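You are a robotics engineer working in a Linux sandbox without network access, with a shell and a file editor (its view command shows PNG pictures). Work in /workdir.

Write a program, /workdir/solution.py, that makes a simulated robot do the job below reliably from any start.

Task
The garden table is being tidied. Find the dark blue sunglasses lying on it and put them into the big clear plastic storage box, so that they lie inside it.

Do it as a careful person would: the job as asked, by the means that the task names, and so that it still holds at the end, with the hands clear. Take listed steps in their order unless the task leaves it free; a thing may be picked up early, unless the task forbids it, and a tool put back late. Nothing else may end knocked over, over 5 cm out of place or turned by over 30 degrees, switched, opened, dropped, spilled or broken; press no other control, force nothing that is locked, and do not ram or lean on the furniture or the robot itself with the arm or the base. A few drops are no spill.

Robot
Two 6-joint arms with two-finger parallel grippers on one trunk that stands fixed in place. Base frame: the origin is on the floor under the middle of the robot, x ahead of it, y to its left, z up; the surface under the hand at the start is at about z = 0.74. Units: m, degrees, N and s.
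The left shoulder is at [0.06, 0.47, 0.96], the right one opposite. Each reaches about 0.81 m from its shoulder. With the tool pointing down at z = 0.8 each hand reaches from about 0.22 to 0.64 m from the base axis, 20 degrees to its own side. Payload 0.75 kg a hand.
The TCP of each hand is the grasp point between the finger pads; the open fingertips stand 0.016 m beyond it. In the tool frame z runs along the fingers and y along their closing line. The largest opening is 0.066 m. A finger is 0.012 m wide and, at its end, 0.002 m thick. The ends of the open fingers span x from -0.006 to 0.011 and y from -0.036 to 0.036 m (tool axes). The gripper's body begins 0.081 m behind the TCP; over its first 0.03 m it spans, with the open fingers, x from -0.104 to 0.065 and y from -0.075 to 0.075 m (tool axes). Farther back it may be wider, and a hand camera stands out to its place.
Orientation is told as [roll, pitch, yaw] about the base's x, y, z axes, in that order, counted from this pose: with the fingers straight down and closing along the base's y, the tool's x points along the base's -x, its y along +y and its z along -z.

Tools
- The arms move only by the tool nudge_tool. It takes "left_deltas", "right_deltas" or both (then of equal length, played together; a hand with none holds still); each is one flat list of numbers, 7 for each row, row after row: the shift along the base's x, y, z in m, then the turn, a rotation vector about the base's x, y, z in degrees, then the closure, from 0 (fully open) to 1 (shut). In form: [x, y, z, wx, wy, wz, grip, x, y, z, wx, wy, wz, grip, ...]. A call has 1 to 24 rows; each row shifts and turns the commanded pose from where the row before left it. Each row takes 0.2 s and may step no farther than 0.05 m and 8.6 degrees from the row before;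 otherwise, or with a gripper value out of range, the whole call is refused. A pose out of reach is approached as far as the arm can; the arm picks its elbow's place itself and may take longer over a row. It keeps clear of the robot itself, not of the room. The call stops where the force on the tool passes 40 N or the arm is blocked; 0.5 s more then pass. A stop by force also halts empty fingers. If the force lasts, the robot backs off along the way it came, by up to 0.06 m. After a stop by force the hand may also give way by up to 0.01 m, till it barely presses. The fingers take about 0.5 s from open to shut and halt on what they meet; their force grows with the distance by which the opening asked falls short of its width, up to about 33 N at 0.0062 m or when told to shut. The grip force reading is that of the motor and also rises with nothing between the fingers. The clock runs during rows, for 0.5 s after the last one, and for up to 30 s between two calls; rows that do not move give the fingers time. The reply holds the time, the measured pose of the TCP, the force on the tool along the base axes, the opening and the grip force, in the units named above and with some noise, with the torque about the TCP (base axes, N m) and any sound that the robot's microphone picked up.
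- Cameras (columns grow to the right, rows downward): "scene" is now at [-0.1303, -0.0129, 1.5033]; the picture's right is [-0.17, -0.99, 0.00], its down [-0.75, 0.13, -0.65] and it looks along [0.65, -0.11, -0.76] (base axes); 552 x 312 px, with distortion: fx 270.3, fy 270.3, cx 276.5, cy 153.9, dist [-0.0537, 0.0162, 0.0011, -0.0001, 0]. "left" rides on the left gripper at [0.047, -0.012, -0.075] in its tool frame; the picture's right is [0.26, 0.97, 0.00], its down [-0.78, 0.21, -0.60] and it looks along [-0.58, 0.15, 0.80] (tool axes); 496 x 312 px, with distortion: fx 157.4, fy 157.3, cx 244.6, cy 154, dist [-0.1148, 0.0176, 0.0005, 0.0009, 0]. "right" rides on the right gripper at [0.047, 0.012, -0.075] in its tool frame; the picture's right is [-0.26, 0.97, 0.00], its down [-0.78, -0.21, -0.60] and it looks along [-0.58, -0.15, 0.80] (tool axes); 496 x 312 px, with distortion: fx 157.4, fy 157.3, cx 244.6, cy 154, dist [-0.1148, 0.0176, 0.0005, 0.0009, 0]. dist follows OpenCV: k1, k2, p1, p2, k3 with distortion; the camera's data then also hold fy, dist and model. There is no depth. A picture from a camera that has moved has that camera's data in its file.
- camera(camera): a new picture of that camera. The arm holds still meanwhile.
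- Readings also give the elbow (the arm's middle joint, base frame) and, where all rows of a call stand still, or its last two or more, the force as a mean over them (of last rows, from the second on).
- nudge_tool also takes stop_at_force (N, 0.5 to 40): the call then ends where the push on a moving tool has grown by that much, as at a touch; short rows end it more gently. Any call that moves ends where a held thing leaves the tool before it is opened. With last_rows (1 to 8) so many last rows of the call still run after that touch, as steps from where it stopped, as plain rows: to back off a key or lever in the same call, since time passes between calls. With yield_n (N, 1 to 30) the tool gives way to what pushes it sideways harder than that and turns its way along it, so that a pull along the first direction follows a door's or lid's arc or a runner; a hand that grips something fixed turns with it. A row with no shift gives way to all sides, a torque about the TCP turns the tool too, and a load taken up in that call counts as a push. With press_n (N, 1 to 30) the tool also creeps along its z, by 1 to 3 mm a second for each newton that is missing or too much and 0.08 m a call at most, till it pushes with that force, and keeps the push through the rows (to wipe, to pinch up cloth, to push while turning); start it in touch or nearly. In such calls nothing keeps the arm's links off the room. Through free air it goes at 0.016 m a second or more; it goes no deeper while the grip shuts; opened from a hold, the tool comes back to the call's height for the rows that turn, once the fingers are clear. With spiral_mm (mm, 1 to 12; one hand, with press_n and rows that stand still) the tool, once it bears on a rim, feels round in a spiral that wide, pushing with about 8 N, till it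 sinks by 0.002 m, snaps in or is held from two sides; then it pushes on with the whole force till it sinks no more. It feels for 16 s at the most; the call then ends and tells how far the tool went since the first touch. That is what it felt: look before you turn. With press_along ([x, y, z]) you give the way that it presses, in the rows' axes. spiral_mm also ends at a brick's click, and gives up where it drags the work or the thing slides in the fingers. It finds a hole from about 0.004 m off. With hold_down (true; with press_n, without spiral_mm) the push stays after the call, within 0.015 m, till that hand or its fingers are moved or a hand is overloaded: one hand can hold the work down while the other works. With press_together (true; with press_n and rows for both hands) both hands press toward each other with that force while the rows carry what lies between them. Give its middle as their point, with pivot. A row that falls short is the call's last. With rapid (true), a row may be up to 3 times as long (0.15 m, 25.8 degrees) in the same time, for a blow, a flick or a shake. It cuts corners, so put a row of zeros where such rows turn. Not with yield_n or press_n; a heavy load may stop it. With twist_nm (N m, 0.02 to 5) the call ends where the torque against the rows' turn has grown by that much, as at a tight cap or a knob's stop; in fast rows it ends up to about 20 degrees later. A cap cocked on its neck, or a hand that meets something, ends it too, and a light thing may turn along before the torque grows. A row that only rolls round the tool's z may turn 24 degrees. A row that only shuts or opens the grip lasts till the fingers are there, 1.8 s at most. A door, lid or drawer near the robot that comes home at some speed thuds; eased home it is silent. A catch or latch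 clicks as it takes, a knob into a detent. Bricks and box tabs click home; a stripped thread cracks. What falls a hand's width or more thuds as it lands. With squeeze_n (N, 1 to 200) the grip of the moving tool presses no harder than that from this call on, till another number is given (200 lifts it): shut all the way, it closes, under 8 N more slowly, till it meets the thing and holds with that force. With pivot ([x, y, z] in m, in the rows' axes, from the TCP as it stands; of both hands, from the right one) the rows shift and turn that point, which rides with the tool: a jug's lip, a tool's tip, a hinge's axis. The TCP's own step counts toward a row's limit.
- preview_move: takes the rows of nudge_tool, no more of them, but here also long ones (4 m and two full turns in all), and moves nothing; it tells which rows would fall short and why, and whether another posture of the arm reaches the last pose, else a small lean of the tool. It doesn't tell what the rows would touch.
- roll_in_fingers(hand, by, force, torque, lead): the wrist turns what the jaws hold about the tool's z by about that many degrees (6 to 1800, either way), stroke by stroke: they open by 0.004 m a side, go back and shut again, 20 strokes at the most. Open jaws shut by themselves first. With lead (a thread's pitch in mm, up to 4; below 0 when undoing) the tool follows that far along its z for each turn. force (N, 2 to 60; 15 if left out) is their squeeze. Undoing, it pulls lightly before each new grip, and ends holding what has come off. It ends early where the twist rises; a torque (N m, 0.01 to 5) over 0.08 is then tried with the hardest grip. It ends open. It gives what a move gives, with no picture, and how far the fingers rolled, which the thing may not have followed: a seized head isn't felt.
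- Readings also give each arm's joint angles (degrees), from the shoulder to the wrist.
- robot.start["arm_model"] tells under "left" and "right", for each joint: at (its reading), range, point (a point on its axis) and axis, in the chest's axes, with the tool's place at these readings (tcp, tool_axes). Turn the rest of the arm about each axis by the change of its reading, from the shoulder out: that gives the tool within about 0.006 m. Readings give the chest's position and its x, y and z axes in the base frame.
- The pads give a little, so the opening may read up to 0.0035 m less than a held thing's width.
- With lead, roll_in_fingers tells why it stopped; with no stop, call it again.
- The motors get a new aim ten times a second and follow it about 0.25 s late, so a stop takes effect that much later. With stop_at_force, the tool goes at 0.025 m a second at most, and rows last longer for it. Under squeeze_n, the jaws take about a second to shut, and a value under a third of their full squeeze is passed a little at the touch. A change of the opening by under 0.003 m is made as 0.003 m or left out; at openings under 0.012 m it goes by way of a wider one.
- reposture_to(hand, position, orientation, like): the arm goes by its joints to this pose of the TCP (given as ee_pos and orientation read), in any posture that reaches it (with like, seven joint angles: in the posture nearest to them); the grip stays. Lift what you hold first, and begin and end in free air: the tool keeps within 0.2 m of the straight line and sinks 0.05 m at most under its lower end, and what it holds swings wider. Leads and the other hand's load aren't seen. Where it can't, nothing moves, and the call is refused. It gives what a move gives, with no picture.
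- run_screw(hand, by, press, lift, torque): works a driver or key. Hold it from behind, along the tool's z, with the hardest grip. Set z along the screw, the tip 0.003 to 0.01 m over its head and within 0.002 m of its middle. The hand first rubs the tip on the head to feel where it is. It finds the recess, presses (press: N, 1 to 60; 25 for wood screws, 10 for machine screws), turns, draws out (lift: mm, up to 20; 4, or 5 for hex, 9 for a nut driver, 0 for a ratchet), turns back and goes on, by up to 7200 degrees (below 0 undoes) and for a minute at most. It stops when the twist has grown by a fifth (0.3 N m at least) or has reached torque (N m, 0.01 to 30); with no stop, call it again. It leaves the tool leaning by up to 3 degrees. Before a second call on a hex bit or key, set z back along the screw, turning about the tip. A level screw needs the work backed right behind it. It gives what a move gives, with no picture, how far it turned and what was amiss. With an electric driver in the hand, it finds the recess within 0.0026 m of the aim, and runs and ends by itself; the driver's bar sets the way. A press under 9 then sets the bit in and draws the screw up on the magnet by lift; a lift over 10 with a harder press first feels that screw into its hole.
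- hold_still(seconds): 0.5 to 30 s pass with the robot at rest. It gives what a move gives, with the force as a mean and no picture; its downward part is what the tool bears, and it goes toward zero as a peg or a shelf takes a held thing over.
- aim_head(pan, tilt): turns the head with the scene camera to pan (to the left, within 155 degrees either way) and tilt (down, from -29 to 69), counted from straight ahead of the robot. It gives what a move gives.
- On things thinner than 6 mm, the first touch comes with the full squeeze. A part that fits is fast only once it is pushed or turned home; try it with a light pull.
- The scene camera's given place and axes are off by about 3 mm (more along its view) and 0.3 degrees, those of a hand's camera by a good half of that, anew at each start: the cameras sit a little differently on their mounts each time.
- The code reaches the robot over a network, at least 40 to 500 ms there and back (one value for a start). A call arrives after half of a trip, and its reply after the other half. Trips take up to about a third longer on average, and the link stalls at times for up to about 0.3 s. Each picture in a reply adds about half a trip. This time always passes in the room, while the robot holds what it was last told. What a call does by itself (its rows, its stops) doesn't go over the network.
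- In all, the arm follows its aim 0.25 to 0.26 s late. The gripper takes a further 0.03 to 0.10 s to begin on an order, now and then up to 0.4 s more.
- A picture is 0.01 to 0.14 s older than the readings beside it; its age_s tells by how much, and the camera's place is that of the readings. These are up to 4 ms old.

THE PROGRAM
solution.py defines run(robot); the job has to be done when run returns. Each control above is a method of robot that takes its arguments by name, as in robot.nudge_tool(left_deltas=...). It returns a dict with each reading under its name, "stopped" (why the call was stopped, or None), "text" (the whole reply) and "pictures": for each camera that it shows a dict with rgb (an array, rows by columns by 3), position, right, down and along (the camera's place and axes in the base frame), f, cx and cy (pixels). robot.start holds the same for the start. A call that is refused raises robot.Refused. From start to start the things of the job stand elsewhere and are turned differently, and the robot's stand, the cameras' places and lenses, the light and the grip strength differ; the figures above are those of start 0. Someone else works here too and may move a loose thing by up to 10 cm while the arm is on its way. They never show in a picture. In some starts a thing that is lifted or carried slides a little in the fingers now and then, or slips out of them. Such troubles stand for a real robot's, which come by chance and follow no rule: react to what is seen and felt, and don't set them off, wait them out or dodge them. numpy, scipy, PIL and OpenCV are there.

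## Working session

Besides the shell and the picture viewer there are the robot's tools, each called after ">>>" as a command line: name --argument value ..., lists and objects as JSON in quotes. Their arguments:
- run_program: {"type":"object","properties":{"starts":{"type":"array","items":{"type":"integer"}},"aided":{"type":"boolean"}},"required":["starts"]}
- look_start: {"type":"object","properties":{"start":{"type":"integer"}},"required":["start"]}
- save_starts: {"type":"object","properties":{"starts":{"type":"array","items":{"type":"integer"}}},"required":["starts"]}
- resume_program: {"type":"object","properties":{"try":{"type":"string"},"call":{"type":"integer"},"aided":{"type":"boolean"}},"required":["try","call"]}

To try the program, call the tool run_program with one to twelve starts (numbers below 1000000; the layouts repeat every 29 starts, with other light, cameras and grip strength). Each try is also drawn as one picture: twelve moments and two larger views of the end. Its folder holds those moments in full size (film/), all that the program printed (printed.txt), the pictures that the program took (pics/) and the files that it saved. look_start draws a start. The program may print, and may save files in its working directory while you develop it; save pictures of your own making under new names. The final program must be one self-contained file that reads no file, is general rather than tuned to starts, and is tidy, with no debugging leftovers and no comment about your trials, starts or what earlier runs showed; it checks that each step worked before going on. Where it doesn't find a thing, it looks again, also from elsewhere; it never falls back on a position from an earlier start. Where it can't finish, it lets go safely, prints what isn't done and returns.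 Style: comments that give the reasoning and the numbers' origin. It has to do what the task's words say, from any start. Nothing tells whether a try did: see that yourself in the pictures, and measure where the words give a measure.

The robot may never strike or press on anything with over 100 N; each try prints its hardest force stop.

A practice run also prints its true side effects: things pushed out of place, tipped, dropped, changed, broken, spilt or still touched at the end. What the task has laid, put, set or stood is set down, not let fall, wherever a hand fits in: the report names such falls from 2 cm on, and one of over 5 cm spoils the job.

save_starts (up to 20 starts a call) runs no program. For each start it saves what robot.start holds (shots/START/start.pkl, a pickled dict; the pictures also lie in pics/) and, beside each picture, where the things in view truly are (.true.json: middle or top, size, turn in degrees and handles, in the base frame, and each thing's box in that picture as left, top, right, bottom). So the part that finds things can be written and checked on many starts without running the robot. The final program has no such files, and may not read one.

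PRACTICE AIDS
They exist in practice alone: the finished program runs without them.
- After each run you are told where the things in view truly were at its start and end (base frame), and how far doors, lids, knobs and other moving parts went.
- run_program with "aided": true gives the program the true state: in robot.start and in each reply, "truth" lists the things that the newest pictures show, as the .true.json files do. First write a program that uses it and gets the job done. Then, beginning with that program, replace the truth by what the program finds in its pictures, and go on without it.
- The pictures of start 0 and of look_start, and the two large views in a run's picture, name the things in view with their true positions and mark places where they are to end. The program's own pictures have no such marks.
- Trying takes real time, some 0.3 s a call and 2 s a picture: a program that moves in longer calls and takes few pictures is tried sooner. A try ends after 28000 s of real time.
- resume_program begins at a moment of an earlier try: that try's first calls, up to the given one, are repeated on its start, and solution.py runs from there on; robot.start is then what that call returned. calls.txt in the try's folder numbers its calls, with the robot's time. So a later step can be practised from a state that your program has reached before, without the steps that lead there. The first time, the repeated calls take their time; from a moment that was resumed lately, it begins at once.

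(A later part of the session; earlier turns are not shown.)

>>> run_program --starts '[93,94,95,96,97,98,99,100,101,102]' --aided true

```text
start 93: the program ran to its end; ended at 128 s after 88 calls; force stops 0; side effects: none; picture: runs/025_start93/film.png
truly, at the start (base frame, m): sunglasses middle [0.532, -0.187, 0.76], turned 160.0 degrees; clear storage box middle [0.68, 0.23, 0.821], turned 129.0 degrees
truly, at the end (base frame, m): sunglasses middle [0.589, 0.159, 0.77], turned 140.0 degrees; clear storage box middle [0.68, 0.23, 0.821], turned 129.0 degrees
truly, parts that move: table lamp switch turns from 0 (shut) to 52 (open) degrees: -0 at the start, -0 to -0 on the way, -0 at the end
FAULT blind
options [(inf, 'left'), (2.5, 'right')]
s0.11 h-2 al29 ac-14 t-13 136x45; Setback: the sunglasses are not under the hand
options [(inf, 'left'), (2.5, 'right')]
s0.11 h1 al-9 ac-3 t0 135x46; s0.06 h-0 al0 ac-0 t0 137x45; s0.03 h-0 al0 ac-1 t-1 136x44; over h-1 w0.0255 grip h1 1 w0.0054
set 33.4/F5.0 7.1/F7.7 0.0/F8.1 at 0.6 w 0.0054
dark 0
options [(0.1, 'left')]
s0.11 h-6 al-12 ac16 t1 137x47; s0.06 h5 al6 ac2 t1 138x46; s0.03 h-4 al3 ac1 t2 135x45; over h1 w0.0264 grip h-0 -0 w0.0054
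box [1. 2.] -0.3 False
set 30.6/F8.6 0.0/F7.5 at 1.3 w 0.0054
dark 41
The sunglasses lie in the box.

start 94: the program ran to its end; ended at 141 s after 93 calls; force stops 0; side effects: none; picture: runs/025_start94/film.png
truly, at the start (base frame, m): sunglasses middle [0.566, -0.287, 0.76], turned -22.0 degrees; clear storage box middle [0.609, 0.159, 0.821], turned 129.0 degrees; screwdriver middle [0.704, -0.158, 0.867], turned 135.0 degrees; screwdriver middle [0.714, -0.187, 0.867], turned 138.0 degrees; rechargeable table lamp middle [0.721, -0.038, 0.983], turned 135.0 degrees; screwdriver middle [0.736, -0.145, 0.867], turned 137.0 degrees; screwdriver middle [0.745, -0.175, 0.867], turned 134.0 degrees
truly, at the end (base frame, m): sunglasses middle [0.544, 0.1, 0.773], turned 143.0 degrees; clear storage box middle [0.609, 0.159, 0.821], turned 129.0 degrees
truly, parts that move: table lamp switch turns from 0 (shut) to 52 (open) degrees: -0 at the start, -0 to -0 on the way, -0 at the end
FAULT low
options [(inf, 'left'), (5.1, 'right')]
s0.11 h-0 al4 ac-4 t3 136x49; s0.06 h-0 al1 ac-1 t-2 136x45; s0.03 h-1 al-0 ac1 t1 135x44; over h-2 w0.0239 grip h-0 -1 w0.0053
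Setback: FAKE slip
dark 0
options [(inf, 'left'), (4.7, 'right')]
s0.11 h0 al9 ac-2 t-1 124x39; s0.06 h-1 al1 ac1 t1 122x36; s0.03 h-0 al-1 ac2 t0 119x34; over h0 w0.0267 grip h0 -0 w0.0121
set 24.4/F10.5 0.0/F8.5 at 14.4 w 0.0025
dark 0
options [(0.0, 'left')]
s0.11 h1 al-10 ac9 t-1 132x39; s0.06 h1 al2 ac2 t1 136x35; s0.03 h-5 al3 ac0 t-2 141x32; over h-0 w0.0248 grip h2 1 w0.0093
box [18. 15.] 0.0 False
box [-19. -15.] 0.2 False
box [ 1. -0.] -0.6 False
set 30.2/F9.2 0.1/F8.9 at 1.9 w 0.0043
dark 57
The sunglasses lie in the box.

start 95: the program ran to its end; ended at 150 s after 78 calls; force stops 0; side effects: none; picture: runs/025_start95/film.png
truly, at the start (base frame, m): sunglasses middle [0.422, -0.055, 0.76], turned -1.0 degrees; clear storage box middle [0.644, 0.194, 0.821], turned 129.0 degrees
truly, at the end (base frame, m): sunglasses middle [0.598, 0.154, 0.77], turned -22.0 degrees; clear storage box middle [0.644, 0.194, 0.821], turned 129.0 degrees
FAULT blind
options [(1.1, 'left')]
s0.11 h-8 al-3 ac2 t3 136x44; s0.06 h1 al1 ac-1 t0 138x39; Setback: the sunglasses are not under the hand
options [(1.5, 'left')]
s0.11 h-5 al-11 ac-1 t5 134x46; s0.06 h0 al-3 ac-2 t0 135x40; Setback: the sunglasses are not under the hand
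options [(1.5, 'left')]
s0.11 h-2 al-10 ac-1 t5 138x46; s0.06 h1 al-9 ac-2 t0 126x40; Setback: the sunglasses are not under the hand
options [(1.8, 'left')]
s0.11 h-5 al-13 ac-1 t3 135x45; s0.06 h-0 al1 ac-5 t-5 138x40; s0.03 h-1 al-1 ac3 t5 140x37; over h0 w0.0259 grip h0 1 w0.0054
box [-0. -0.] 0.2 False
set 26.1/F8.3 0.4/F8.8 at 3.1 w 0.0058
dark 33
The sunglasses lie in the box.

start 96: the program ran to its end; ended at 188 s after 123 calls; force stops 0; side effects: none; picture: runs/025_start96/film.png
truly, at the start (base frame, m): sunglasses middle [0.343, -0.256, 0.76], turned 79.0 degrees; clear storage box middle [0.609, 0.159, 0.821], turned 129.0 degrees
truly, at the end (base frame, m): sunglasses middle [0.543, 0.127, 0.773], turned 154.0 degrees; clear storage box middle [0.609, 0.159, 0.821], turned 129.0 degrees
truly, parts that move: table lamp switch turns from 0 (shut) to 52 (open) degrees: -0 at the start, -0 to -0 on the way, -0 at the end
FAULT mid
options [(inf, 'left'), (4.6, 'right')]
s0.11 h0 al0 ac-4 t6 137x49; s0.06 h1 al-1 ac-3 t-1 136x47; s0.03 h-1 al-1 ac-1 t1 137x45; over h1 w0.024 grip h1 0 w0.0053
Setback: FAKE slip
dark 0
options [(5.4, 'left'), (4.6, 'right')]
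s0.11 h-2 al-6 ac-7 t-1 125x39; s0.06 h-0 al-2 ac-2 t-1 123x36; s0.03 h-0 al-0 ac-1 t-0 124x33; over h2 w0.0241 grip h1 0 w0.0082
Setback: stopped in row 4 (right hand): the held thing left the tool; the commanded pose is now the measured one
set 23.6/F5.7 8.6/F10.6 0.0/F8.9 at 9.9 w 0.002
dark 0
options [(inf, 'left'), (10.0, 'left'), (4.6, 'right')]
s0.11 h-2 al-9 ac-7 t-1 124x39; s0.06 h-1 al-2 ac-1 t-0 124x36; s0.03 h-1 al-1 ac0 t-1 124x34; over h1 w0.0242 grip h2 1 w0.0077
set 27.5/F8.9 0.0/F8.7 at 13.0 w 0.0025
dark 0
options [(0.1, 'left')]
s0.11 h-1 al-1 ac10 t1 138x38; s0.06 h-3 al2 ac1 t-1 139x35; s0.03 h-2 al3 ac1 t1 142x32; over h1 w0.024 grip h-1 -0 w0.0087
box [-1. -0.] 0.3 False
set 36.2/F8.0 0.1/F8.4 at -1.8 w 0.0036
dark 48
The sunglasses lie in the box.

start 97: the program ran to its end; ended at 131 s after 91 calls; force stops 0; side effects: none; picture: runs/025_start97/film.png
truly, at the start (base frame, m): sunglasses middle [0.436, -0.288, 0.76], turned 57.0 degrees; clear storage box middle [0.644, 0.194, 0.821], turned 129.0 degrees; screwdriver middle [0.739, -0.123, 0.867], turned 135.0 degrees
truly, at the end (base frame, m): sunglasses middle [0.574, 0.131, 0.77], turned 147.0 degrees; clear storage box middle [0.644, 0.194, 0.821], turned 129.0 degrees
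truly, parts that move: table lamp switch turns from 0 (shut) to 52 (open) degrees: -0 at the start, -0 to -0 on the way, -0 at the end
FAULT low
options [(inf, 'left'), (2.0, 'right')]
s0.11 h-1 al2 ac-6 t-1 136x49; s0.06 h-0 al-3 ac-2 t-0 136x48; s0.03 h1 al2 ac-1 t0 138x45; over h-1 w0.0242 grip h-0 -2 w0.0053
Setback: FAKE slip
dark 0
options [(inf, 'left'), (2.0, 'right')]
s0.11 h-2 al5 ac-4 t0 137x48; s0.06 h-2 al-1 ac-2 t-1 139x48; s0.03 h0 al-2 ac-1 t1 136x46; over h0 w0.0239 grip h1 -0 w0.0053
set 31.8/F4.7 7.0/F10.3 0.0/F7.0 at 1.9 w 0.0053
dark 0
options [(0.0, 'left')]
s0.11 h-6 al-2 ac6 t-5 139x47; s0.06 h1 al0 ac-0 t-0 139x44; s0.03 h-0 al0 ac0 t1 138x42; over h0 w0.0242 grip h1 1 w0.0053
box [-3. -3.] -0.1 False
set 34.8/F9.2 0.0/F8.6 at 4.4 w 0.0056
dark 63
The sunglasses lie in the box.

start 98: the program ran to its end; ended at 150 s after 90 calls; force stops 0; side effects: none; picture: runs/025_start98/film.png
truly, at the start (base frame, m): sunglasses middle [0.407, -0.096, 0.76], turned -30.0 degrees; clear storage box middle [0.644, 0.194, 0.821], turned 129.0 degrees
truly, at the end (base frame, m): sunglasses middle [0.57, 0.119, 0.758], turned -41.0 degrees; clear storage box middle [0.644, 0.194, 0.821], turned 129.0 degrees
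truly, parts that move: table lamp switch turns from 0 (shut) to 52 (open) degrees: -0 at the start, -0 to -0 on the way, -0 at the end
FAULT high
options [(1.1, 'left')]
s0.11 h1 al-13 ac6 t1 135x44; s0.06 h4 al2 ac-1 t-2 133x42; s0.03 h-5 al-3 ac0 t1 129x39; over h-1 w0.0243 grip h-1 -1 w0.0054
Setback: FAKE slip
dark 0
options [(7.5, 'left'), (9.2, 'left'), (4.3, 'right')]
s0.11 h0 al-11 ac-23 t4 125x57; s0.06 h1 al1 ac0 t0 123x52; s0.03 h-0 al-3 ac-1 t-4 117x48; over h-0 w0.024 grip h0 -1 w0.0054
set 34.6/F4.5 9.5/F8.4 0.0/F8.1 at -1.6 w 0.0054
dark 0
options [(0.0, 'left')]
s0.11 h-7 al-9 ac4 t1 136x54; s0.06 h-0 al2 ac2 t-0 135x51; s0.03 h-0 al1 ac1 t-0 136x46; over h0 w0.0237 grip h4 2 w0.0054
box [3. 1.] -0.3 False
set 29.1/F8.8 -0.1/F7.4 at 3.1 w 0.0054
dark 27
The sunglasses lie in the box.

start 99: the program ran to its end; ended at 150 s after 94 calls; force stops 0; side effects: none; picture: runs/025_start99/film.png
truly, at the start (base frame, m): sunglasses middle [0.519, -0.348, 0.76], turned 45.0 degrees; clear storage box middle [0.609, 0.159, 0.821], turned 129.0 degrees; screwdriver middle [0.704, -0.158, 0.867], turned 135.0 degrees; rechargeable table lamp middle [0.721, -0.038, 0.983], turned 135.0 degrees
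truly, at the end (base frame, m): sunglasses middle [0.527, 0.109, 0.77], turned 145.0 degrees; clear storage box middle [0.609, 0.159, 0.821], turned 129.0 degrees
truly, parts that move: table lamp switch turns from 0 (shut) to 52 (open) degrees: -0 at the start, -0 to -0 on the way, -0 at the end
FAULT blind
options [(inf, 'left'), (4.4, 'right')]
s0.11 h-1 al13 ac-21 t81 135x42; options [(inf, 'left'), (4.4, 'right')]
s0.11 h1 al2 ac11 t-2 138x47; s0.06 h1 al-107 ac-133 t81 99x24; options [(inf, 'left'), (4.4, 'right')]
Setback: the sunglasses are not under the hand
options [(inf, 'left'), (4.0, 'right')]
s0.11 h-0 al-9 ac-7 t8 140x51; s0.06 h-0 al-3 ac-4 t0 137x49; s0.03 h-0 al1 ac-2 t0 140x47; over h-2 w0.0242 grip h3 1 w0.0053
set 28.2/F5.8 6.7/F9.2 0.0/F9.0 at 1.7 w 0.0053
dark 0
options [(0.0, 'left')]
s0.11 h-1 al14 ac2 t-3 139x50; s0.06 h-4 al-0 ac2 t2 141x46; s0.03 h-2 al-4 ac0 t3 133x46; over h4 w0.0242 grip h2 1 w0.0053
box [-2. -1.] -0.0 False
set 37.0/F6.1 -0.1/F7.6 at -0.5 w 0.0053
dark 62
The sunglasses lie in the box.

start 100: the program ran to its end; ended at 147 s after 91 calls; force stops 0; side effects: none; picture: runs/025_start100/film.png
truly, at the start (base frame, m): sunglasses middle [0.581, -0.317, 0.76], turned 106.0 degrees; clear storage box middle [0.609, 0.159, 0.821], turned 129.0 degrees; screwdriver middle [0.704, -0.158, 0.867], turned 135.0 degrees
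truly, at the end (base frame, m): sunglasses middle [0.586, 0.127, 0.758], turned 130.0 degrees; clear storage box middle [0.609, 0.159, 0.821], turned 129.0 degrees
truly, parts that move: table lamp switch turns from 0 (shut) to 52 (open) degrees: -0 at the start, -0 to -0 on the way, -0 at the end
FAULT mid
options [(inf, 'left'), (5.4, 'right')]
s0.11 h-1 al1 ac-5 t3 137x50; s0.06 h-5 al-3 ac-1 t1 136x49; s0.03 h-0 al-1 ac-2 t-1 137x47; over h-1 w0.0248 grip h5 2 w0.0056
Setback: FAKE slip
dark 0
options [(inf, 'left'), (5.6, 'right')]
s0.11 h-1 al-15 ac-15 t-6 130x57; s0.06 h-5 al-2 ac-1 t0 131x54; s0.03 h0 al1 ac-1 t-0 136x51; over h0 w0.0247 grip h1 1 w0.0058
set 28.3/F5.3 7.8/F8.7 0.0/F10.3 at 0.8 w 0.0054
dark 0
options [(1.8, 'left')]
s0.11 h-5 al-14 ac4 t0 130x55; s0.06 h4 al2 ac2 t-1 132x53; s0.03 h-4 al-2 ac2 t-1 126x50; over h1 w0.0243 grip h3 2 w0.0052
box [-1. -1.] -0.2 False
set 33.3/F8.2 0.1/F8.7 at 3.1 w 0.0052
dark 70
The sunglasses lie in the box.

start 101: the program ran to its end; ended at 179 s after 102 calls; force stops 0; side effects: none; picture: runs/025_start101/film.png
truly, at the start (base frame, m): sunglasses middle [0.461, -0.201, 0.76], turned 131.0 degrees; clear storage box middle [0.609, 0.159, 0.821], turned 129.0 degrees
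truly, at the end (base frame, m): sunglasses middle [0.519, 0.1, 0.77], turned 139.0 degrees; clear storage box middle [0.609, 0.159, 0.821], turned 129.0 degrees
truly, parts that move: table lamp switch turns from 0 (shut) to 52 (open) degrees: -0 at the start, -0 to -0 on the way, -0 at the end
FAULT low
options [(inf, 'left'), (4.0, 'right')]
s0.11 h-1 al-12 ac0 t-5 136x46; Setback: the sunglasses are not under the hand
options [(inf, 'left'), (4.4, 'right')]
s0.11 h-2 al-6 ac-0 t-4 137x48; s0.06 h0 al-0 ac-1 t-2 136x44; s0.03 h-0 al-1 ac0 t2 136x46; over h-2 w0.023 grip h2 1 w0.0054
Setback: FAKE slip
dark 0
options [(inf, 'left'), (4.4, 'right')]
s0.11 h-0 al-16 ac2 t-9 135x46; s0.06 h1 al-1 ac-0 t0 135x45; s0.03 h2 al-0 ac-0 t1 135x45; over h-1 w0.023 grip h0 -1 w0.0054
set 5.4/F8.3 6.9/F5.8 13.1/F5.2 15.3/F8.7 0.0/F9.3 at 4.1 w 0.0054
dark 0
options [(0.0, 'left')]
s0.11 h-4 al-4 ac2 t5 141x51; s0.06 h1 al-1 ac4 t-1 137x50; s0.03 h-1 al4 ac2 t2 144x49; over h-1 w0.023 grip h-0 -0 w0.0054
box [-2. -1.] -0.3 False
set 36.2/F5.6 -0.1/F8.9 at 0.0 w 0.0054
dark 64
The sunglasses lie in the box.

start 102: the program ran to its end; ended at 152 s after 98 calls; force stops 0; side effects: none; picture: runs/025_start102/film.png
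truly, at the start (base frame, m): sunglasses middle [0.537, -0.362, 0.76], turned 136.0 degrees; clear storage box middle [0.609, 0.159, 0.821], turned 129.0 degrees; screwdriver middle [0.704, -0.158, 0.867], turned 135.0 degrees; screwdriver middle [0.714, -0.187, 0.867], turned 138.0 degrees; rechargeable table lamp middle [0.721, -0.038, 0.983], turned 135.0 degrees; screwdriver middle [0.736, -0.145, 0.867], turned 137.0 degrees; screwdriver middle [0.745, -0.175, 0.867], turned 134.0 degrees
truly, at the end (base frame, m): sunglasses middle [0.561, 0.127, 0.77], turned -49.0 degrees; clear storage box middle [0.609, 0.159, 0.821], turned 129.0 degrees
FAULT low
options [(inf, 'left'), (4.7, 'right')]
s0.11 h-1 al13 ac4 t-4 136x43; s0.06 h-3 al-19 ac63 t-6 114x52; options [(inf, 'left'), (5.2, 'right')]
s0.11 h-1 al9 ac2 t7 138x43; s0.06 h-1 al1 ac0 t-1 137x43; s0.03 h-3 al1 ac0 t2 136x40; over h-1 w0.0241 grip h1 0 w0.0055
Setback: FAKE slip
dark 0
options [(inf, 'left'), (5.4, 'right')]
s0.11 h-1 al2 ac6 t-8 136x46; s0.06 h-5 al-1 ac3 t-1 137x39; s0.03 h-0 al1 ac1 t1 136x37; over h-0 w0.0236 grip h4 3 w0.0054
set 29.2/F5.7 8.1/F9.7 0.0/F8.4 at 4.1 w 0.0054
dark 0
options [(0.8, 'left')]
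s0.11 h-3 al-6 ac7 t-5 137x41; s0.06 h1 al0 ac2 t0 137x39; s0.03 h-4 al3 ac-1 t-3 138x42; over h-0 w0.0248 grip h3 1 w0.0053
box [3. 1.] -0.7 False
set 35.5/F5.7 0.1/F8.2 at -1.5 w 0.0053
dark 76
The sunglasses lie in the box.
```

```bash
cd /workdir && cat dev/core.py
```

```text
"""Put the dark blue sunglasses into the clear storage box.

The head camera finds the box, the bare part of the table and the sunglasses.
A hand then homes in on them with its own camera and grips them across their
folded depth. Reaching the box's floor takes a nearly stretched arm, so if no
arm can serve both places, one arm first sets the sunglasses down on bare
table where the other can take them. After every setback the robot looks again.

A pose is [x, y, z, roll, pitch, yaw] in m and degrees, as the robot reads it.
"""
import itertools
from collections import namedtuple

import cv2
import numpy as np
from scipy import ndimage, optimize, spatial
from scipy.spatial.transform import Rotation

# ---- The things (m) ---------------------------------------------------------
TABLE_Z = 0.74                          # from the task
GLASSES_SIZE = (0.136, 0.047, 0.040)    # folded: length, depth, height
BOX_FLOOR_Z = TABLE_Z + 0.010           # it stands on a mat; plus its own bottom
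BOX_RIM_Z = TABLE_Z + 0.156
BOX_RIM = np.array([0.238, 0.160])      # half length and width, over the lip
BOX_FOOT = np.array([0.205, 0.125])     # the walls taper to this
BOX_LIP = 0.010                         # half the width of the lip

# ---- The robot --------------------------------------------------------------
TRUNK_FRONT_X, TRUNK_TOP_Z = 0.15, 0.92
TRUNK_HIDES_X = 0.24                    # the head sees no table nearer than this
FULL_OPENING = 0.066
# Balls [x, y, z, radius] that cover the open hand, in the tool frame. Inside
# the given bounds it is a cross: rail along y, camera at +x, bracket at -x.
HAND_BALLS = np.array(
    [[0, s * y, z, r] for s in (-1, 1)                              # fingers
     for y, z, r in ((0.034, 0.008, 0.008), (0.042, -0.02, 0.014), (0.05, -0.05, 0.02))]
    + [[x, y, -0.091, 0.022] for x in (-0.02, 0.02) for y in (-0.055, 0, 0.055)]
    + [[0.048, 0, -0.085, 0.02], [-0.082, 0, -0.122, 0.026],        # camera, bracket
       [0, 0, -0.14, 0.04], [0, 0, -0.2, 0.05]]                     # wrist
    + [[x, y, 0, 0.025] for x in (-0.06, 0.036) for y in (-0.02, 0.02)])   # the sunglasses

# ---- The way of working -----------------------------------------------------
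SQUEEZE_N = 10          # ample for some 30 g, and gentle on a plastic frame
TOUCH_N = 3             # setting down; the joints' friction adds about as much
GRIP_HEIGHT = 0.028     # TCP over the table; the fingertips reach 16 mm lower
GRIP_ASIDE = 0.012      # near the balance point, but off the nose gap: a finger wedges there
OVER_TEMPLES = 0.016    # from so much higher, the tips pass 1 cm over the temples
OVER_FRONT = 0.045      # and from so much higher, 1 to 2 cm over the whole frame
IN_LOOP = 0.024         # this opening puts a finger between front and temples
RELEASE = 0.03          # opened by more than this, that finger would jam there
# Looks on the way down: how far back from the grip, and how far aside the
# sunglasses may turn out to lie. At the last, the fingertips are at their top.
STAGES = ((0.11, 0.03), (0.06, 0.015), (0.03, 0.01))
# Sunglasses that have swung round in the fingers hang 10 cm below the TCP, and
# a rising arm stays 2.5 cm under its aim. That leaves 2 cm over the rim.
TRAVEL_Z = BOX_RIM_Z + 0.145
LOW_CARRY = 0.055       # the arm sags 2 cm of this; a slip falls only the rest
MIN_GAP = 0.015         # the hand is off its reading by about 1 cm
MIN_REACH = 0.015       # any straighter, the arm's friction reads as a 40 N push
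RELAY_COST = 2          # a second grip, against the plans' costs of about 1
ROUNDS = 10             # looks and grips in all, before giving up

Glasses = namedtuple("Glasses", "xy yaw misfit length width")
LEVELS = (0.1, 0.15, 0.22, 0.32)
Plan = namedtuple("Plan", "cost pose")


class Setback(Exception):
    """A step didn't work out; the next round starts from a new look."""


def wrap(angle, period=360.0):
    return (angle + period / 2) % period - period / 2


def heading(degrees):
    angle = np.radians(degrees)
    return np.stack([np.cos(angle), np.sin(angle)], -1)


def at_height(xy, z):
    return np.concatenate([xy, np.broadcast_to(z, xy.shape[:-1])[..., None]], -1)


def tool_axes(poses):
    """The tool's x, y and z as columns; at zero angles it points down."""
    turn = Rotation.from_euler("xyz", np.reshape(poses[..., 3:], (-1, 3)), degrees=True)
    return (turn.as_matrix() * [-1, 1, -1]).reshape(poses.shape[:-1] + (3, 3))


def backed(poses, distance):
    """The poses drawn back along their fingers."""
    result = np.array(poses, float)
    result[..., :3] -= distance * tool_axes(result)[..., 2]
    return result


def aloft(poses):
    """The poses drawn back along their fingers to the height of travel."""
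    return backed(poses, ((poses[..., 2] - TRAVEL_Z) / tool_axes(poses)[..., 2, 2])[..., None])


def between(start, end, count):
    return np.linspace(start, end, count + 1)[1:]


# =============================================================================
# Seeing
# =============================================================================
def project(picture, points):
    """Pixel (column, row) of base-frame points, with OpenCV's lens model."""
    ray = points - np.asarray(picture["position"])
    depth = ray @ picture["along"]
    u = ray @ picture["right"] / np.maximum(depth, 0.01)
    v = ray @ picture["down"] / np.maximum(depth, 0.01)
    k1, k2, p1, p2, k3 = picture["dist"]
    r2 = np.minimum(u * u + v * v, 25.0)        # far outside any picture
    gain = 1 + r2 * (k1 + r2 * (k2 + r2 * k3))
    column = (u * gain + 2 * p1 * u * v + p2 * (r2 + 2 * u * u)) * picture["f"] + picture["cx"]
    row = (v * gain + 2 * p2 * u * v + p1 * (r2 + 2 * v * v)) * picture["fy"] + picture["cy"]
    return np.where(depth > 0.01, column, -9.0), row


def sample(picture, image, points, outside=np.nan):
    """The values of a one-channel image where the points show in it."""
    column, row = project(picture, points)
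    return ndimage.map_coordinates(image, [row, column], order=1, cval=outside)


def grid(low, high, cell):
    axes = (np.arange(a, b, cell) for a, b in zip(low, high))
    return np.stack(np.meshgrid(*axes, indexing="ij"), -1)


def blur(image, sigma):
    return cv2.GaussianBlur(np.asarray(image, np.float32), (0, 0), sigma)


def disc(radius):
    size = 2 * int(round(radius)) + 1
    return cv2.getStructuringElement(cv2.MORPH_ELLIPSE, (size, size))


def balanced(picture):
    """The picture without its colour cast: the darkest two fifths of any view
    here are the black robot and the black table, which have no hue."""
    rgb = blur(picture["rgb"], 0.7)
    grey = rgb.mean(2)
    dark = rgb[(grey > np.percentile(grey, 10)) & (grey <= np.percentile(grey, 40))] + 2
    return rgb * np.median(dark[:, 1:2] / dark, axis=0) if len(dark) else rgb


def blue_shapes(xy, blue, cell):
    """The shapes in a top-view mask that have about the sunglasses' size."""
    blue = blue.astype(np.uint8)
    # Specks of under half a cm2 are grain.
    labels = ndimage.label(blue, np.ones((3, 3)))[0]
    blue[np.bincount(labels.ravel())[labels] * cell ** 2 < 0.00005] = 0
    # Highlights break the outline; pieces up to 3 cm apart belong together.
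    labels, count = ndimage.label(cv2.dilate(blue, disc(0.015 / cell)))
    for label in range(1, count + 1):
        points = xy[(labels == label) & (blue > 0)]
        if len(points) * cell ** 2 < 0.0012:        # the bars alone cover about 30 cm2
            continue
        centre, (length, width), yaw = cv2.minAreaRect((1000 * points).astype(np.float32))
        if length < width:
            length, width, yaw = width, length, yaw + 90
        length, width = length / 1000, width / 1000
        # A slanting view adds up to their height; a finger may hide an end.
        if 0.095 < length < 0.185 and 0.02 < width < min(0.1, 0.8 * length):
            misfit = np.hypot((length - GLASSES_SIZE[0]) / 0.01, (width - GLASSES_SIZE[1]) / 0.02)
            yield Glasses(np.array(centre) / 1000, yaw, misfit, length, width)


def find_glasses(picture, low, high, cell):
    """What may be the sunglasses between two corners, the best fit first.

    The picture is laid onto the plane of the frame's upper bars, where the
    folded sunglasses are an oblong outline, whichever side they rest on. Close
    up the frame is over 40 % bluer than red or green; from afar its thin bars
    blur down toward the 10 to 20 % of sky shining in the table or the box.
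    """
    xy = grid(low, high, cell)
    rgb = balanced(picture)
    other = rgb[..., :2].max(2)
    blueness = sample(picture, (rgb[..., 2] - other) / (other + 15), at_height(xy, TABLE_Z + 0.032), 0.0)
    # Blue that is far wider than the sunglasses is something else, like cloth.
    blueness = cv2.morphologyEx(np.maximum(blueness, 0), cv2.MORPH_TOPHAT, disc(0.04 / cell))
    found = [shape for level in LEVELS for shape in blue_shapes(xy, blueness > level, cell)]
    return sorted(found, key=lambda shape: shape.misfit)


class Box:
    """The box's place; its own axes run along and across it."""

    def __init__(self, x, y, yaw):
        self.xy, self.yaw = np.array([x, y]), yaw
        self.axes = heading(np.array([yaw, yaw + 90]))

    def own(self, xy):
        return (xy - self.xy) @ self.axes.T

    def outside(self, xy, half):
        """Signed distance out of a centred rectangle with 3 cm round corners."""
        excess = np.abs(self.own(xy)) - half + 0.03
        return np.linalg.norm(np.maximum(excess, 0), axis=-1) + np.minimum(excess.max(-1), 0) - 0.03

    def wall_distance(self, points):
        z = points[..., 2]
        up = np.clip((z - BOX_FLOOR_Z) / (BOX_RIM_Z - BOX_FLOOR_Z), 0, 1)[..., None]
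        level = self.outside(points[..., :2], BOX_FOOT + up * (BOX_RIM - BOX_LIP - BOX_FOOT))
        return np.hypot(np.maximum(np.abs(level) - BOX_LIP, 0), np.maximum(z - BOX_RIM_Z, 0))

    def holds(self, xy):
        return self.outside(xy, BOX_FOOT) < 0


def outline_contrast(picture, image, boxes, offset, samples):
    """For boxes [x, y, yaw]: how much brighter the image is just inside their
    outline than outside, -1 to 1. A wall that faces the camera ends the outline
    at its foot, any other at its rim."""
    camera = np.asarray(picture["position"])
    centre, axes = boxes[:, :2], (heading(boxes[:, 2]), heading(boxes[:, 2] + 90))
    spread = np.linspace(-0.85, 0.85, samples)[:, None, None]       # not the corners
    sides = []
    for axis, sign in itertools.product((0, 1), (-1, 1)):
        normal = sign * axes[axis]
        slope = (BOX_RIM - BOX_FOOT)[axis] / (BOX_RIM_Z - BOX_FLOOR_Z)
        faces = ((camera[:2] - centre) * normal).sum(1) > BOX_RIM[axis] + slope * (camera[2] - BOX_RIM_Z)
        half = np.where(faces[:, None], BOX_FOOT, BOX_RIM)
        edge = centre + normal * half[:, [axis]] + spread * axes[1 - axis] * half[:, [1 - axis]]
        edge = at_height(edge, np.where(faces, BOX_FLOOR_Z, BOX_RIM_Z))
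        out = offset * at_height(normal, np.where(faces, -1.0, 1.0))
        step = sample(picture, image, edge - out) - sample(picture, image, edge + out)
        sides.append(np.nan_to_num(np.tanh(step / 0.3)).mean(0))
    return 0.75 * np.mean(sides, 0) + 0.25 * np.min(sides, 0)       # all four count


def find_box(picture, known=None):
    """The box in a head picture, or None. Its milky plastic is both bright and
    bluish, which the mat, the paving and the black table are not. A known
    place is tried as well, for when an arm hides part of the outline."""
    red, _, blue = np.moveaxis(picture["rgb"].astype(np.float32), 2, 0)
    milky = np.maximum(blue / np.median((blue + 10) / (red + 10)) - 0.75 * red, 0)
    milky = np.minimum(milky / max(np.percentile(milky, 98), 1.0), 1.0)

    def refine(guess, sigma, offset):
        image = blur(milky, sigma)
        simplex = guess + np.vstack([np.zeros(3), np.diag([1, 1, 250]) * offset])
        return optimize.minimize(
            lambda box: -outline_contrast(picture, image, box[None], offset, 24)[0], guess,
            method="Nelder-Mead", options=dict(initial_simplex=simplex, xatol=5e-4, fatol=1e-3))

    places = grid((0.3, -0.6), (1.0, 0.7), 0.025).reshape(-1, 2)    # all in reach
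    boxes = np.concatenate([at_height(places, yaw) for yaw in np.arange(0, 180, 7.5)])
    scores = outline_contrast(picture, blur(milky, 2.0), boxes, 0.02, 7)
    guesses = list(boxes[np.argsort(scores)[-3:]]) + ([np.append(known.xy, known.yaw)] if known else [])
    best = min((refine(guess, 1.5, 0.012) for guess in guesses), key=lambda fit: fit.fun)
    # The whole outline scores about 0.8; with one side of the four amiss, 0.45.
    if -best.fun < 0.5:
        return None
    x, y, yaw = refine(best.x, 0.8, 0.005).x
    return Box(x, y, known.yaw + wrap(yaw - known.yaw, 180) if known else yaw)     # its ends look alike


class Contents:
    """What a head picture shows on the box's floor, in the box's own axes."""
    CELL = 0.005

    def __init__(self, picture, box):
        own = grid(-BOX_FOOT, BOX_FOOT + self.CELL, self.CELL)
        rgb, points = balanced(picture), at_height(box.xy + own @ box.axes, BOX_FLOOR_Z)
        most = sample(picture, rgb.max(2), points, 0.0)
        least = sample(picture, rgb.min(2), points, 0.0)
        self.light = most / np.median(most)
        # The empty floor is pale; things are coloured or dark.
        taken = (least < 0.75 * most) | (self.light < 0.35)
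        self.things = spatial.cKDTree(own[ndimage.binary_opening(taken, np.ones((3, 3)))])

    def distance(self, places):
        return self.things.query(places)[0]

    def new_dark_area(self, before, level=0.7):
        """The area that is now clearly darker than all was within 1 cm of it,
        which is as far as two fits of the box differ."""
        darker = self.light < level * ndimage.minimum_filter(before.light, 5)
        return darker[3:-3, 3:-3].sum() * self.CELL ** 2


def bare_places(picture, xy):
    """Which places of a grid show the black table top."""
    points = at_height(xy, TABLE_Z)
    rgb, grey = blur(picture["rgb"], 1.0) + 10, picture["rgb"].mean(2)
    cool = np.log(rgb[..., 2] / rgb[..., 0])
    cool = sample(picture, cool - np.median(cool), points, -1.0)
    light = np.log(sample(picture, rgb[..., 1], points, 255.0))
    speckle = blur(np.abs(blur(grey, 0.5) - blur(grey, 1.5)), 1.2)
    speckle = np.log(sample(picture, speckle, points, 255.0) + 0.01)
    # Shaded paving is as dark as the table, but speckled and warmer. The
    # weights give these cues a like spread; in them the two lie over 1 apart.
    unlike = ndimage.median_filter(speckle - 0.7 * light - 8 * np.minimum(cool, 0.1), 7)
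    dark = light < np.percentile(light, 12) + 1.0
    return dark & (unlike < np.percentile(unlike[dark], 30) + 0.55)


def best_stretch(positions, votes, cell):
    """The range of positions with the most votes: their sum, its start and end."""
    totals = np.cumsum(np.bincount(1 + ((positions - positions.min()) / cell).astype(int), votes))
< truncated lines 310-556 >
...s = np.where(inside < 0.07, (np.maximum(inside - 0.04, 0) / 0.02) ** 2, np.inf)
    costs += lean_cost(poses[:, 3:5] - (0 if lean is None else lean))
    return cheapest(poses, costs + arm.visit_strain(poses, box))


def plan_stow(arm, box, contents, lean=None):
    """Where on the box's free floor to put the sunglasses, held with a lean.
    Without one, the hand pitches away from its shoulder as the reach asks."""
    leans = [(0, pitch) for pitch in range(0, -26, -5)] if lean is None else leans_near(lean)
    places = box.xy + grid(-BOX_FOOT + 0.06, BOX_FOOT - 0.055, 0.01).reshape(-1, 2) @ box.axes
    yaws = box.yaw + np.arange(0, 360, 15)
    poses = grip_poses(arm, places, yaws[np.abs(wrap(yaws - arm.bearing(box.xy))) < 50], leans, BOX_FLOOR_Z)
    poses = poses[arm.reach(poses) > MIN_REACH]
    poses = poses[arm.gap(poses, box) > MIN_GAP] if len(poses) else poses
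    if not len(poses):
        return Plan(np.inf, None)
    costs = arm.visit_strain(poses, box) + lean_cost(poses[:, 3:5] - (0 if lean is None else lean))
    costs += (np.maximum(0.035 - contents.distance(box.own(footprint(poses))).min(1), 0) / 0.012) ** 2
    # A stretched arm slips toward its shoulder as it starts to rise; that is
    # harmless along the sunglasses.
    costs += ((poses[:, 5] - arm.bearing(poses)) / 30) ** 2
    return cheapest(poses, costs)


def plan_relay(giver, lean, taker, taker_lean, box, table):
    """The giver's pose that sets the sunglasses on bare table, well away from
    its edges, in the head's view and turned the way the taker wants them."""
    takes = grip_poses(taker, table.places(0.01), np.arange(0, 360, 10), taker_lean, TABLE_Z)
    corners = footprint(takes)
    room = np.minimum(table.room(corners), corners[..., 0] - TRUNK_HIDES_X).min(1)
    fit = (room > 0) & (taker.reach(takes) > MIN_REACH) & (np.abs(takes[:, 5] - taker.bearing(takes)) < 35)
    if not fit.any():
        return Plan(np.inf, None)
    takes = takes[fit]
    costs = taker.visit_strain(takes, box) + (np.maximum(0.045 - room[fit], 0) / 0.02) ** 2
    gives = np.vstack([takes, takes + [0, 0, 0, 0, 0, 180]])        # from either end
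    gives[:, :2] += np.tile(middle(takes), (2, 1)) - middle(gives)
    gives[:, 2:5] = grip_poses(giver, (0, 0), 0, lean, TABLE_Z)[0, 2:5]
    gives = giver.unwound(gives)
    return cheapest(gives, np.tile(costs, 2) + giver.visit_strain(gives, box))


def plan_carry(arm, start, end, box, table):
    """A point on the low way between two poses that keeps the hand off the box
    and the sunglasses over the table. It may swerve, and may make the turn
    early or late."""
    change = end - start
    aside = heading(np.degrees(np.arctan2(change[1], change[0])) + 90)
    choices = np.array(list(itertools.product(np.linspace(-0.09, 0.09, 7), (-0.5, -0.25, 0, 0.25, 0.5))))
    vias = np.tile(start + change / 2, (len(choices), 1))
    vias[:, :2] += choices[:, :1] * aside
    vias[:, 5] += choices[:, 1] * change[5]
    ways = np.array([np.vstack([between(start, via, 10), between(via, end, 10)]) for via in vias])
    sagged = ways - [0, 0, 0.02, 0, 0, 0]
    costs = (arm.strain(sagged, box).mean(1) + ((choices / [0.15, 1.0]) ** 2).sum(1)
             + ((np.maximum(0.07 - table.room(ways[..., :2]), 0) / 0.03) ** 2).mean(1))
    return cheapest(vias, costs)


# =============================================================================
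# The job
# =============================================================================
class Job:
    # Pan and tilt. The first view holds all the table that is in reach.
    HEAD_VIEWS = ((0, 47), (-20, 52), (20, 47))

    def __init__(self, robot):
        self.robot = robot
        self.arms = [Arm(robot, "left"), Arm(robot, "right")]
        self.head = None
        self.box = self.table = self.contents = None
        self.stower = self.stow_pose = None     # the arm that reaches the box, and where
        self.taken_at = None                    # the planned pose of the latest grip

    # ---- looking
    def head_picture(self, view):
        if view != self.head:
            self.robot.aim_head(pan=view[0], tilt=view[1])
            self.head = view
        return self.robot.camera(camera="scene")["pictures"]["scene"]

    def park(self, but=None):
        for arm in self.arms:
            if arm is not but:
                arm.park()

    def survey(self):
        """Clear the view and map box and table; returns the picture of them."""
        self.park()
        for view in self.HEAD_VIEWS:
            picture = self.head_picture(view)
            box = find_box(picture, self.box)
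            if box:
                self.box, self.table = box, Table(picture, box)
                return picture
        raise Setback("the box is not in view")

    def more_views(self):
        """Pictures from elsewhere: by the turned head, then by each hand from
        above, looking ahead and across the strip that the trunk hides."""
        for view in self.HEAD_VIEWS[1:]:
            yield self.head_picture(view)
        for arm in self.arms:
            self.park(but=arm)
            side = np.sign(arm.shoulder[1])
            for yaw in (0, -90 * side):
                # Half a metre from the shoulder, and well above the box's rim.
                arm.move(np.array([0.38, 0.17 * side, TRAVEL_Z, 0, 0, yaw]))
                yield arm.look()

    def on_table(self, glasses):
        """On or by the bare table, and not something seen through the box."""
        return self.table.room(glasses.xy) > -0.12 and not self.box.holds(glasses.xy)

    def find_on_table(self, pictures):
        """The sunglasses in the first picture that shows them on the table, or None."""
        for picture in pictures:
            for glasses in find_glasses(picture, (0.12, -0.8), (0.9, 0.5), 0.003):
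                if self.on_table(glasses):
                    return glasses
        return None

    def look_near(self, arm, xy):
        """The likeliest sunglasses in the hand's camera around a place, or None."""
        found = filter(self.on_table, find_glasses(arm.look(), xy - 0.25, xy + 0.25, 0.0015))
        return min(found, key=lambda shape: shape.misfit + np.linalg.norm(shape.xy - xy) / 0.05, default=None)

    # ---- handling
    def choose_stower(self):
        plan, self.stower = min(((plan_stow(arm, self.box, self.contents), arm) for arm in self.arms),
                                key=lambda option: option[0].cost)
        if np.isinf(plan.cost):
            raise Setback("no arm reaches the floor of the box")
        self.stow_pose = plan.pose

    def choose(self, glasses):
        """The arm, its grip, and where it is to take the sunglasses: into the
        box (None), or to a pose on the table for the arm that reaches the box."""
        lean = self.stow_pose[3:5]
        direct = plan_grip(self.stower, glasses, self.box, self.table, lean)
        options = [(direct.cost, self.stower, direct.pose, None)]
        for giver in self.arms:
            grip = plan_grip(giver, glasses, self.box, self.table)
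            if RELAY_COST + grip.cost < direct.cost:
                relay = plan_relay(giver, grip.pose[3:5], self.stower, lean, self.box, self.table)
                options.append((RELAY_COST + grip.cost + relay.cost, giver, grip.pose, relay.pose))
        print("options", [(round(float(o[0]), 1), o[1].side) for o in options])
        cost, *choice = min(options, key=lambda option: option[0])
        if np.isinf(cost):
            raise Setback("no arm can take the sunglasses where they lie")
        return choice

    def home_in(self, arm, grip):
        """Go down in stages, each time correcting the grip from the hand's camera.
        Returns the sunglasses as last seen and the grip, or None for the grip if
        they lie too far from where it was planned: someone may have moved them."""
        for back, tolerance in STAGES:
            held = arm.lower(backed(grip, back))
            glasses = self.look_near(arm, middle(grip))
            if glasses is None:
                raise Setback("the sunglasses are not under the hand")
            turn = wrap(glasses.yaw - grip[5], 180)
            shift = glasses.xy - middle(grip + [0, 0, 0, 0, 0, turn])
            along, across = heading(grip[5] + np.array([0, 90])) @ shift
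            print(f"s{back} h{1000*held:.0f} al{1000*along:.0f} ac{1000*across:.0f} t{turn:.0f} {1000*glasses.length:.0f}x{1000*glasses.width:.0f}", end="; ")
            grip = grip + [*shift, 0, 0, 0, turn]
            if (abs(along) > 0.03 or abs(across) > tolerance or abs(turn) > 20
                    or arm.reach(grip) < MIN_REACH / 2 or arm.gap(grip, self.box) < MIN_GAP / 2):
                return glasses, None
        return glasses, grip

    def pick(self, glasses):
        """Grip the sunglasses; returns the arm and the relay pose or None."""
        for _ in range(3):
            arm, grip, relay = self.choose(glasses)
            self.park(but=arm)
            arm.rise()
            arm.move(aloft(grip), backed(grip, STAGES[0][0] + 0.03))
            glasses, grip = self.home_in(arm, grip)
            if grip is not None:
                break
        else:
            raise Setback("the sunglasses keep changing place")
        self.grip(arm, grip)
        return arm, relay

    def grip(self, arm, pose):
        """Pinch the front. The temples cross only 1 cm over the table, too low to
        hold by; so the fingers first close in above them, which slides the front
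        toward the middle, and then go down on both sides of it. Sunglasses that
        have tipped over stop the fingers earlier, and are gripped as they are."""
        held = arm.lower(backed(pose, OVER_TEMPLES))
        if held > 0.009:
            raise Setback("a finger met something on the way down")
        arm.set_opening(IN_LOOP)
        print(f"over h{1000*held:.0f} w{arm.width}", end=" ")
        arm.look()
        if arm.width < IN_LOOP + 0.003:
            held = arm.lower(pose)
        arm.set_opening(0.0)
        self.taken_at = pose
        print(f"grip h{1000*held:.0f} {1000*(arm.pose[2] - pose[2]):.0f} w{arm.width}")
        arm.look()
        if not arm.holds_glasses():
            raise Setback("the fingers didn't shut on the sunglasses")

    def carry(self, arm, *goals, step):
        arm.move(*goals, step=step)
        if not arm.holds_glasses():
            raise Setback("the sunglasses slipped out of the fingers")

    def set_down(self, arm, pose):
        """Lower the sunglasses until they bear on something, and let go. Just above
        them the fingers shut once more, to feel whether they have come along."""
        # They may have slid 2 cm in the fingers, and the reading is off by 1 cm.
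        self.carry(arm, backed(pose, 0.035), step=0.015)
        for _ in range(3):
            print("set", end=" ")
            arm.touch_down()
            print(f"at {1000*(arm.pose[2]-pose[2]):.1f} w", arm.width)
            arm.look()
            above = backed(arm.pose, OVER_FRONT)
            arm.release()
            # Turning back, the soft joints swallow 2 to 3 cm of this first move.
            arm.move(backed(arm.aim, OVER_FRONT), step=0.012)
            arm.lower(above)
            arm.set_opening(0.0)
            if not arm.holds_glasses():
                return
        raise Setback("the sunglasses cling to the fingers")

    def relay(self, arm, pose):
        """Take the sunglasses to the pose, low over the table if there is a way."""
        up = np.array([0, 0, LOW_CARRY, 0, 0, 0])
        via = plan_carry(arm, arm.aim + up, pose + up, self.box, self.table)
        self.carry(arm, arm.aim + up, step=0.015)
        if np.isfinite(via.cost):
            self.carry(arm, via.pose, pose + up, step=0.025)
        else:
            self.lift_over(arm, pose)
        self.set_down(arm, pose)

    def lift_over(self, arm, pose):
        arm.rise()
        self.carry(arm, aloft(pose), step=0.03)

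    def stow(self, arm):
        """Set the held sunglasses down in the box."""
        for _ in range(3):
            plan = plan_stow(arm, self.box, self.contents, self.taken_at[3:5])
            if np.isinf(plan.cost):
                raise Setback("held like this, the sunglasses don't go into the box")
            self.lift_over(arm, plan.pose)
            # Someone may have moved the box meanwhile. Two fits differ by 6 mm.
            box = find_box(self.head_picture(self.head), self.box) or self.box
            print("box", (1000 * (box.xy - self.box.xy)).round(), round(box.yaw - self.box.yaw, 1), box is self.box)
            if np.linalg.norm(box.xy - self.box.xy) < 0.015 and abs(wrap(box.yaw - self.box.yaw, 180)) < 5:
                break
            self.box = box
        else:
            raise Setback("the box keeps changing place")
        arm.look()
        self.carry(arm, backed(plan.pose, 0.1), step=0.02)
        self.set_down(arm, plan.pose)

    def empty_hands(self):
        """What a hand still holds goes back to where it lay."""
        for arm in self.arms:
            if arm.closure == 1:
                arm.set_opening(0.0)        # after a slip the fingers need time to shut
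            if arm.holds_glasses():
                self.lift_over(arm, self.taken_at)
                self.set_down(arm, self.taken_at)

    def round(self):
        """Look, and take the next step; True once the sunglasses lie in the box."""
        self.empty_hands()
        picture = self.survey()
        contents = Contents(picture, self.box)
        glasses = self.find_on_table([picture])
        if self.taken_at is not None:
            print("dark", round(1e4 * contents.new_dark_area(self.contents)))
        # Gone from the table after a grip, they are what is new in the box. They
        # darken 30 to 70 cm2 of its floor; without them nothing changes there.
        if not glasses and self.taken_at is not None and contents.new_dark_area(self.contents) > 0.001:
            return True
        glasses = glasses or self.find_on_table(self.more_views())
        if glasses is None:
            raise Setback("the sunglasses are not in view")
        self.contents = contents
        self.choose_stower()
        arm, relay = self.pick(glasses)
        if relay is None:
            self.stow(arm)
        else:
            self.relay(arm, relay)
        return False

    def attempt(self, step):
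        """Run a step; None after a setback."""
        try:
            return step()
        except (Setback, self.robot.Refused) as trouble:
            print("Setback:", trouble)
            return None

    def run(self):
        done = any(self.attempt(self.round) for _ in range(ROUNDS))
        self.attempt(self.empty_hands)
        self.attempt(self.park)
        print("The sunglasses lie in the box." if done else "Not done: the sunglasses were not seen to lie in the box.")


def run(robot):
    Job(robot).run()
```

```bash
cd /workdir && ls runs | tail -30; cat dev/tail.py; cat dev/faults.py; cat dev/v2.py; cat dev/rep.py
```

```text
021_start68
021_start69
021_start70
021_start71
021_start72
021_start73
021_start74
021_start75
022_start73
023_start75
024_start73
024_start75
024_start76
024_start77
024_start87
024_start88
024_start89
024_start90
024_start91
024_start92
025_start100
025_start101
025_start102
025_start93
025_start94
025_start95
025_start96
025_start97
025_start98
025_start99


# ---- practice logging
import pickle
_run = run
class _Spy:
    def __init__(s, r):
        s._r = r; s.start = r.start; s.Refused = r.Refused; s.log = []
    def __getattr__(s, name):
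        f = getattr(s._r, name)
        def g(**kw):
            out = f(**kw)
            s.log.append((name, kw, out))
            return out
        return g
def run(robot):
    spy = _Spy(robot)
    try:
        _run(spy)
    finally:
        pickle.dump((robot.start, spy.log), open('log.pkl', 'wb'))

# ---- practice only: faked faults
import time as _t
_rng = np.random.default_rng(_t.time_ns())
_mode = MODES[_rng.integers(len(MODES))]
print("FAULT", _mode)
_state = dict(done=False)
_carry = Job.carry
def _c(self, arm, *goals, step):
    hit = not _state['done'] and ((_mode == 'low' and len(goals) == 2) or (_mode == 'high' and arm.aim[2] > 1.0)
                                  or (_mode == 'mid' and len(goals) == 2))
    if hit:
        _state['done'] = True
        if _mode == 'mid':
            arm.move(goals[0] + [0, 0, 0.05, 0, 0, 0], step=0.025)
        arm.set_opening(0.02); arm.move(arm.aim, arm.aim); arm.closure = 1.0
        raise Setback("FAKE slip")
    return _carry(self, arm, *goals, step=step)
Job.carry = _c
_find = find_glasses
def find_glasses(picture, low, high, cell):
    if _mode == 'blind' and picture['position'][2] > 1.4 and not _state['done']:
        return []
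    if _mode == 'blind' and cell < 0.002:
        _state['done'] = True
    return _find(picture, low, high, cell)
from common import *
import core as K, sys
# usage: run:call ...
ims=[]
for a in sys.argv[1:]:
    d,i=a.split(':'); start,log=pickle.load(open(f'../runs/{d}/log.pkl','rb'))
    p=list(log[int(i)-1][2]['pictures'].values())[0]
    rgb=K.balanced(p); other=rgb[...,:2].max(2); b=(rgb[...,2]-other)/(other+15)
    im=gam(p['rgb']); cv2.putText(im,a,(5,20),0,0.6,(255,255,0),2); ims.append(im)
    ims.append(cv2.applyColorMap(np.clip(b/.5*255,0,255).astype('u1'),cv2.COLORMAP_JET)[...,::-1])
save('../view/a.png',montage(ims,4))
import sys
from common import *
def rep(d,moves=True):
    start,log=pickle.load(open(d+'/log.pkl','rb'))
    for i,(n,kw,r) in enumerate(log,1):
        if n=='camera':
            g=[t for t in r.get('truth',[]) if t['name']=='sunglasses']
            print(i,'   cam',kw['camera'],*[(t['centre'],t['yaw'],t['tilt'],t['foot_top_z']) for t in g])
        elif n=='nudge_tool' and moves:
            h='left' if 'left_deltas' in kw else 'right'
            print(i,r['time'],h[0],len(kw[h+'_deltas'])//7,r[h+'_ee_pos'],r[h+'_orientation'],'F',r[h+'_contact_force'],'w',r[h+'_width'],r[h+'_grip_force'],(r['stopped'] or '')[:110],r['text'].split('head pan, tilt')[1].split('\n',1)[1:] if not r['stopped'] else '')
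if __name__=='__main__': rep('/workdir/runs/'+sys.argv[1],len(sys.argv)<3)
```

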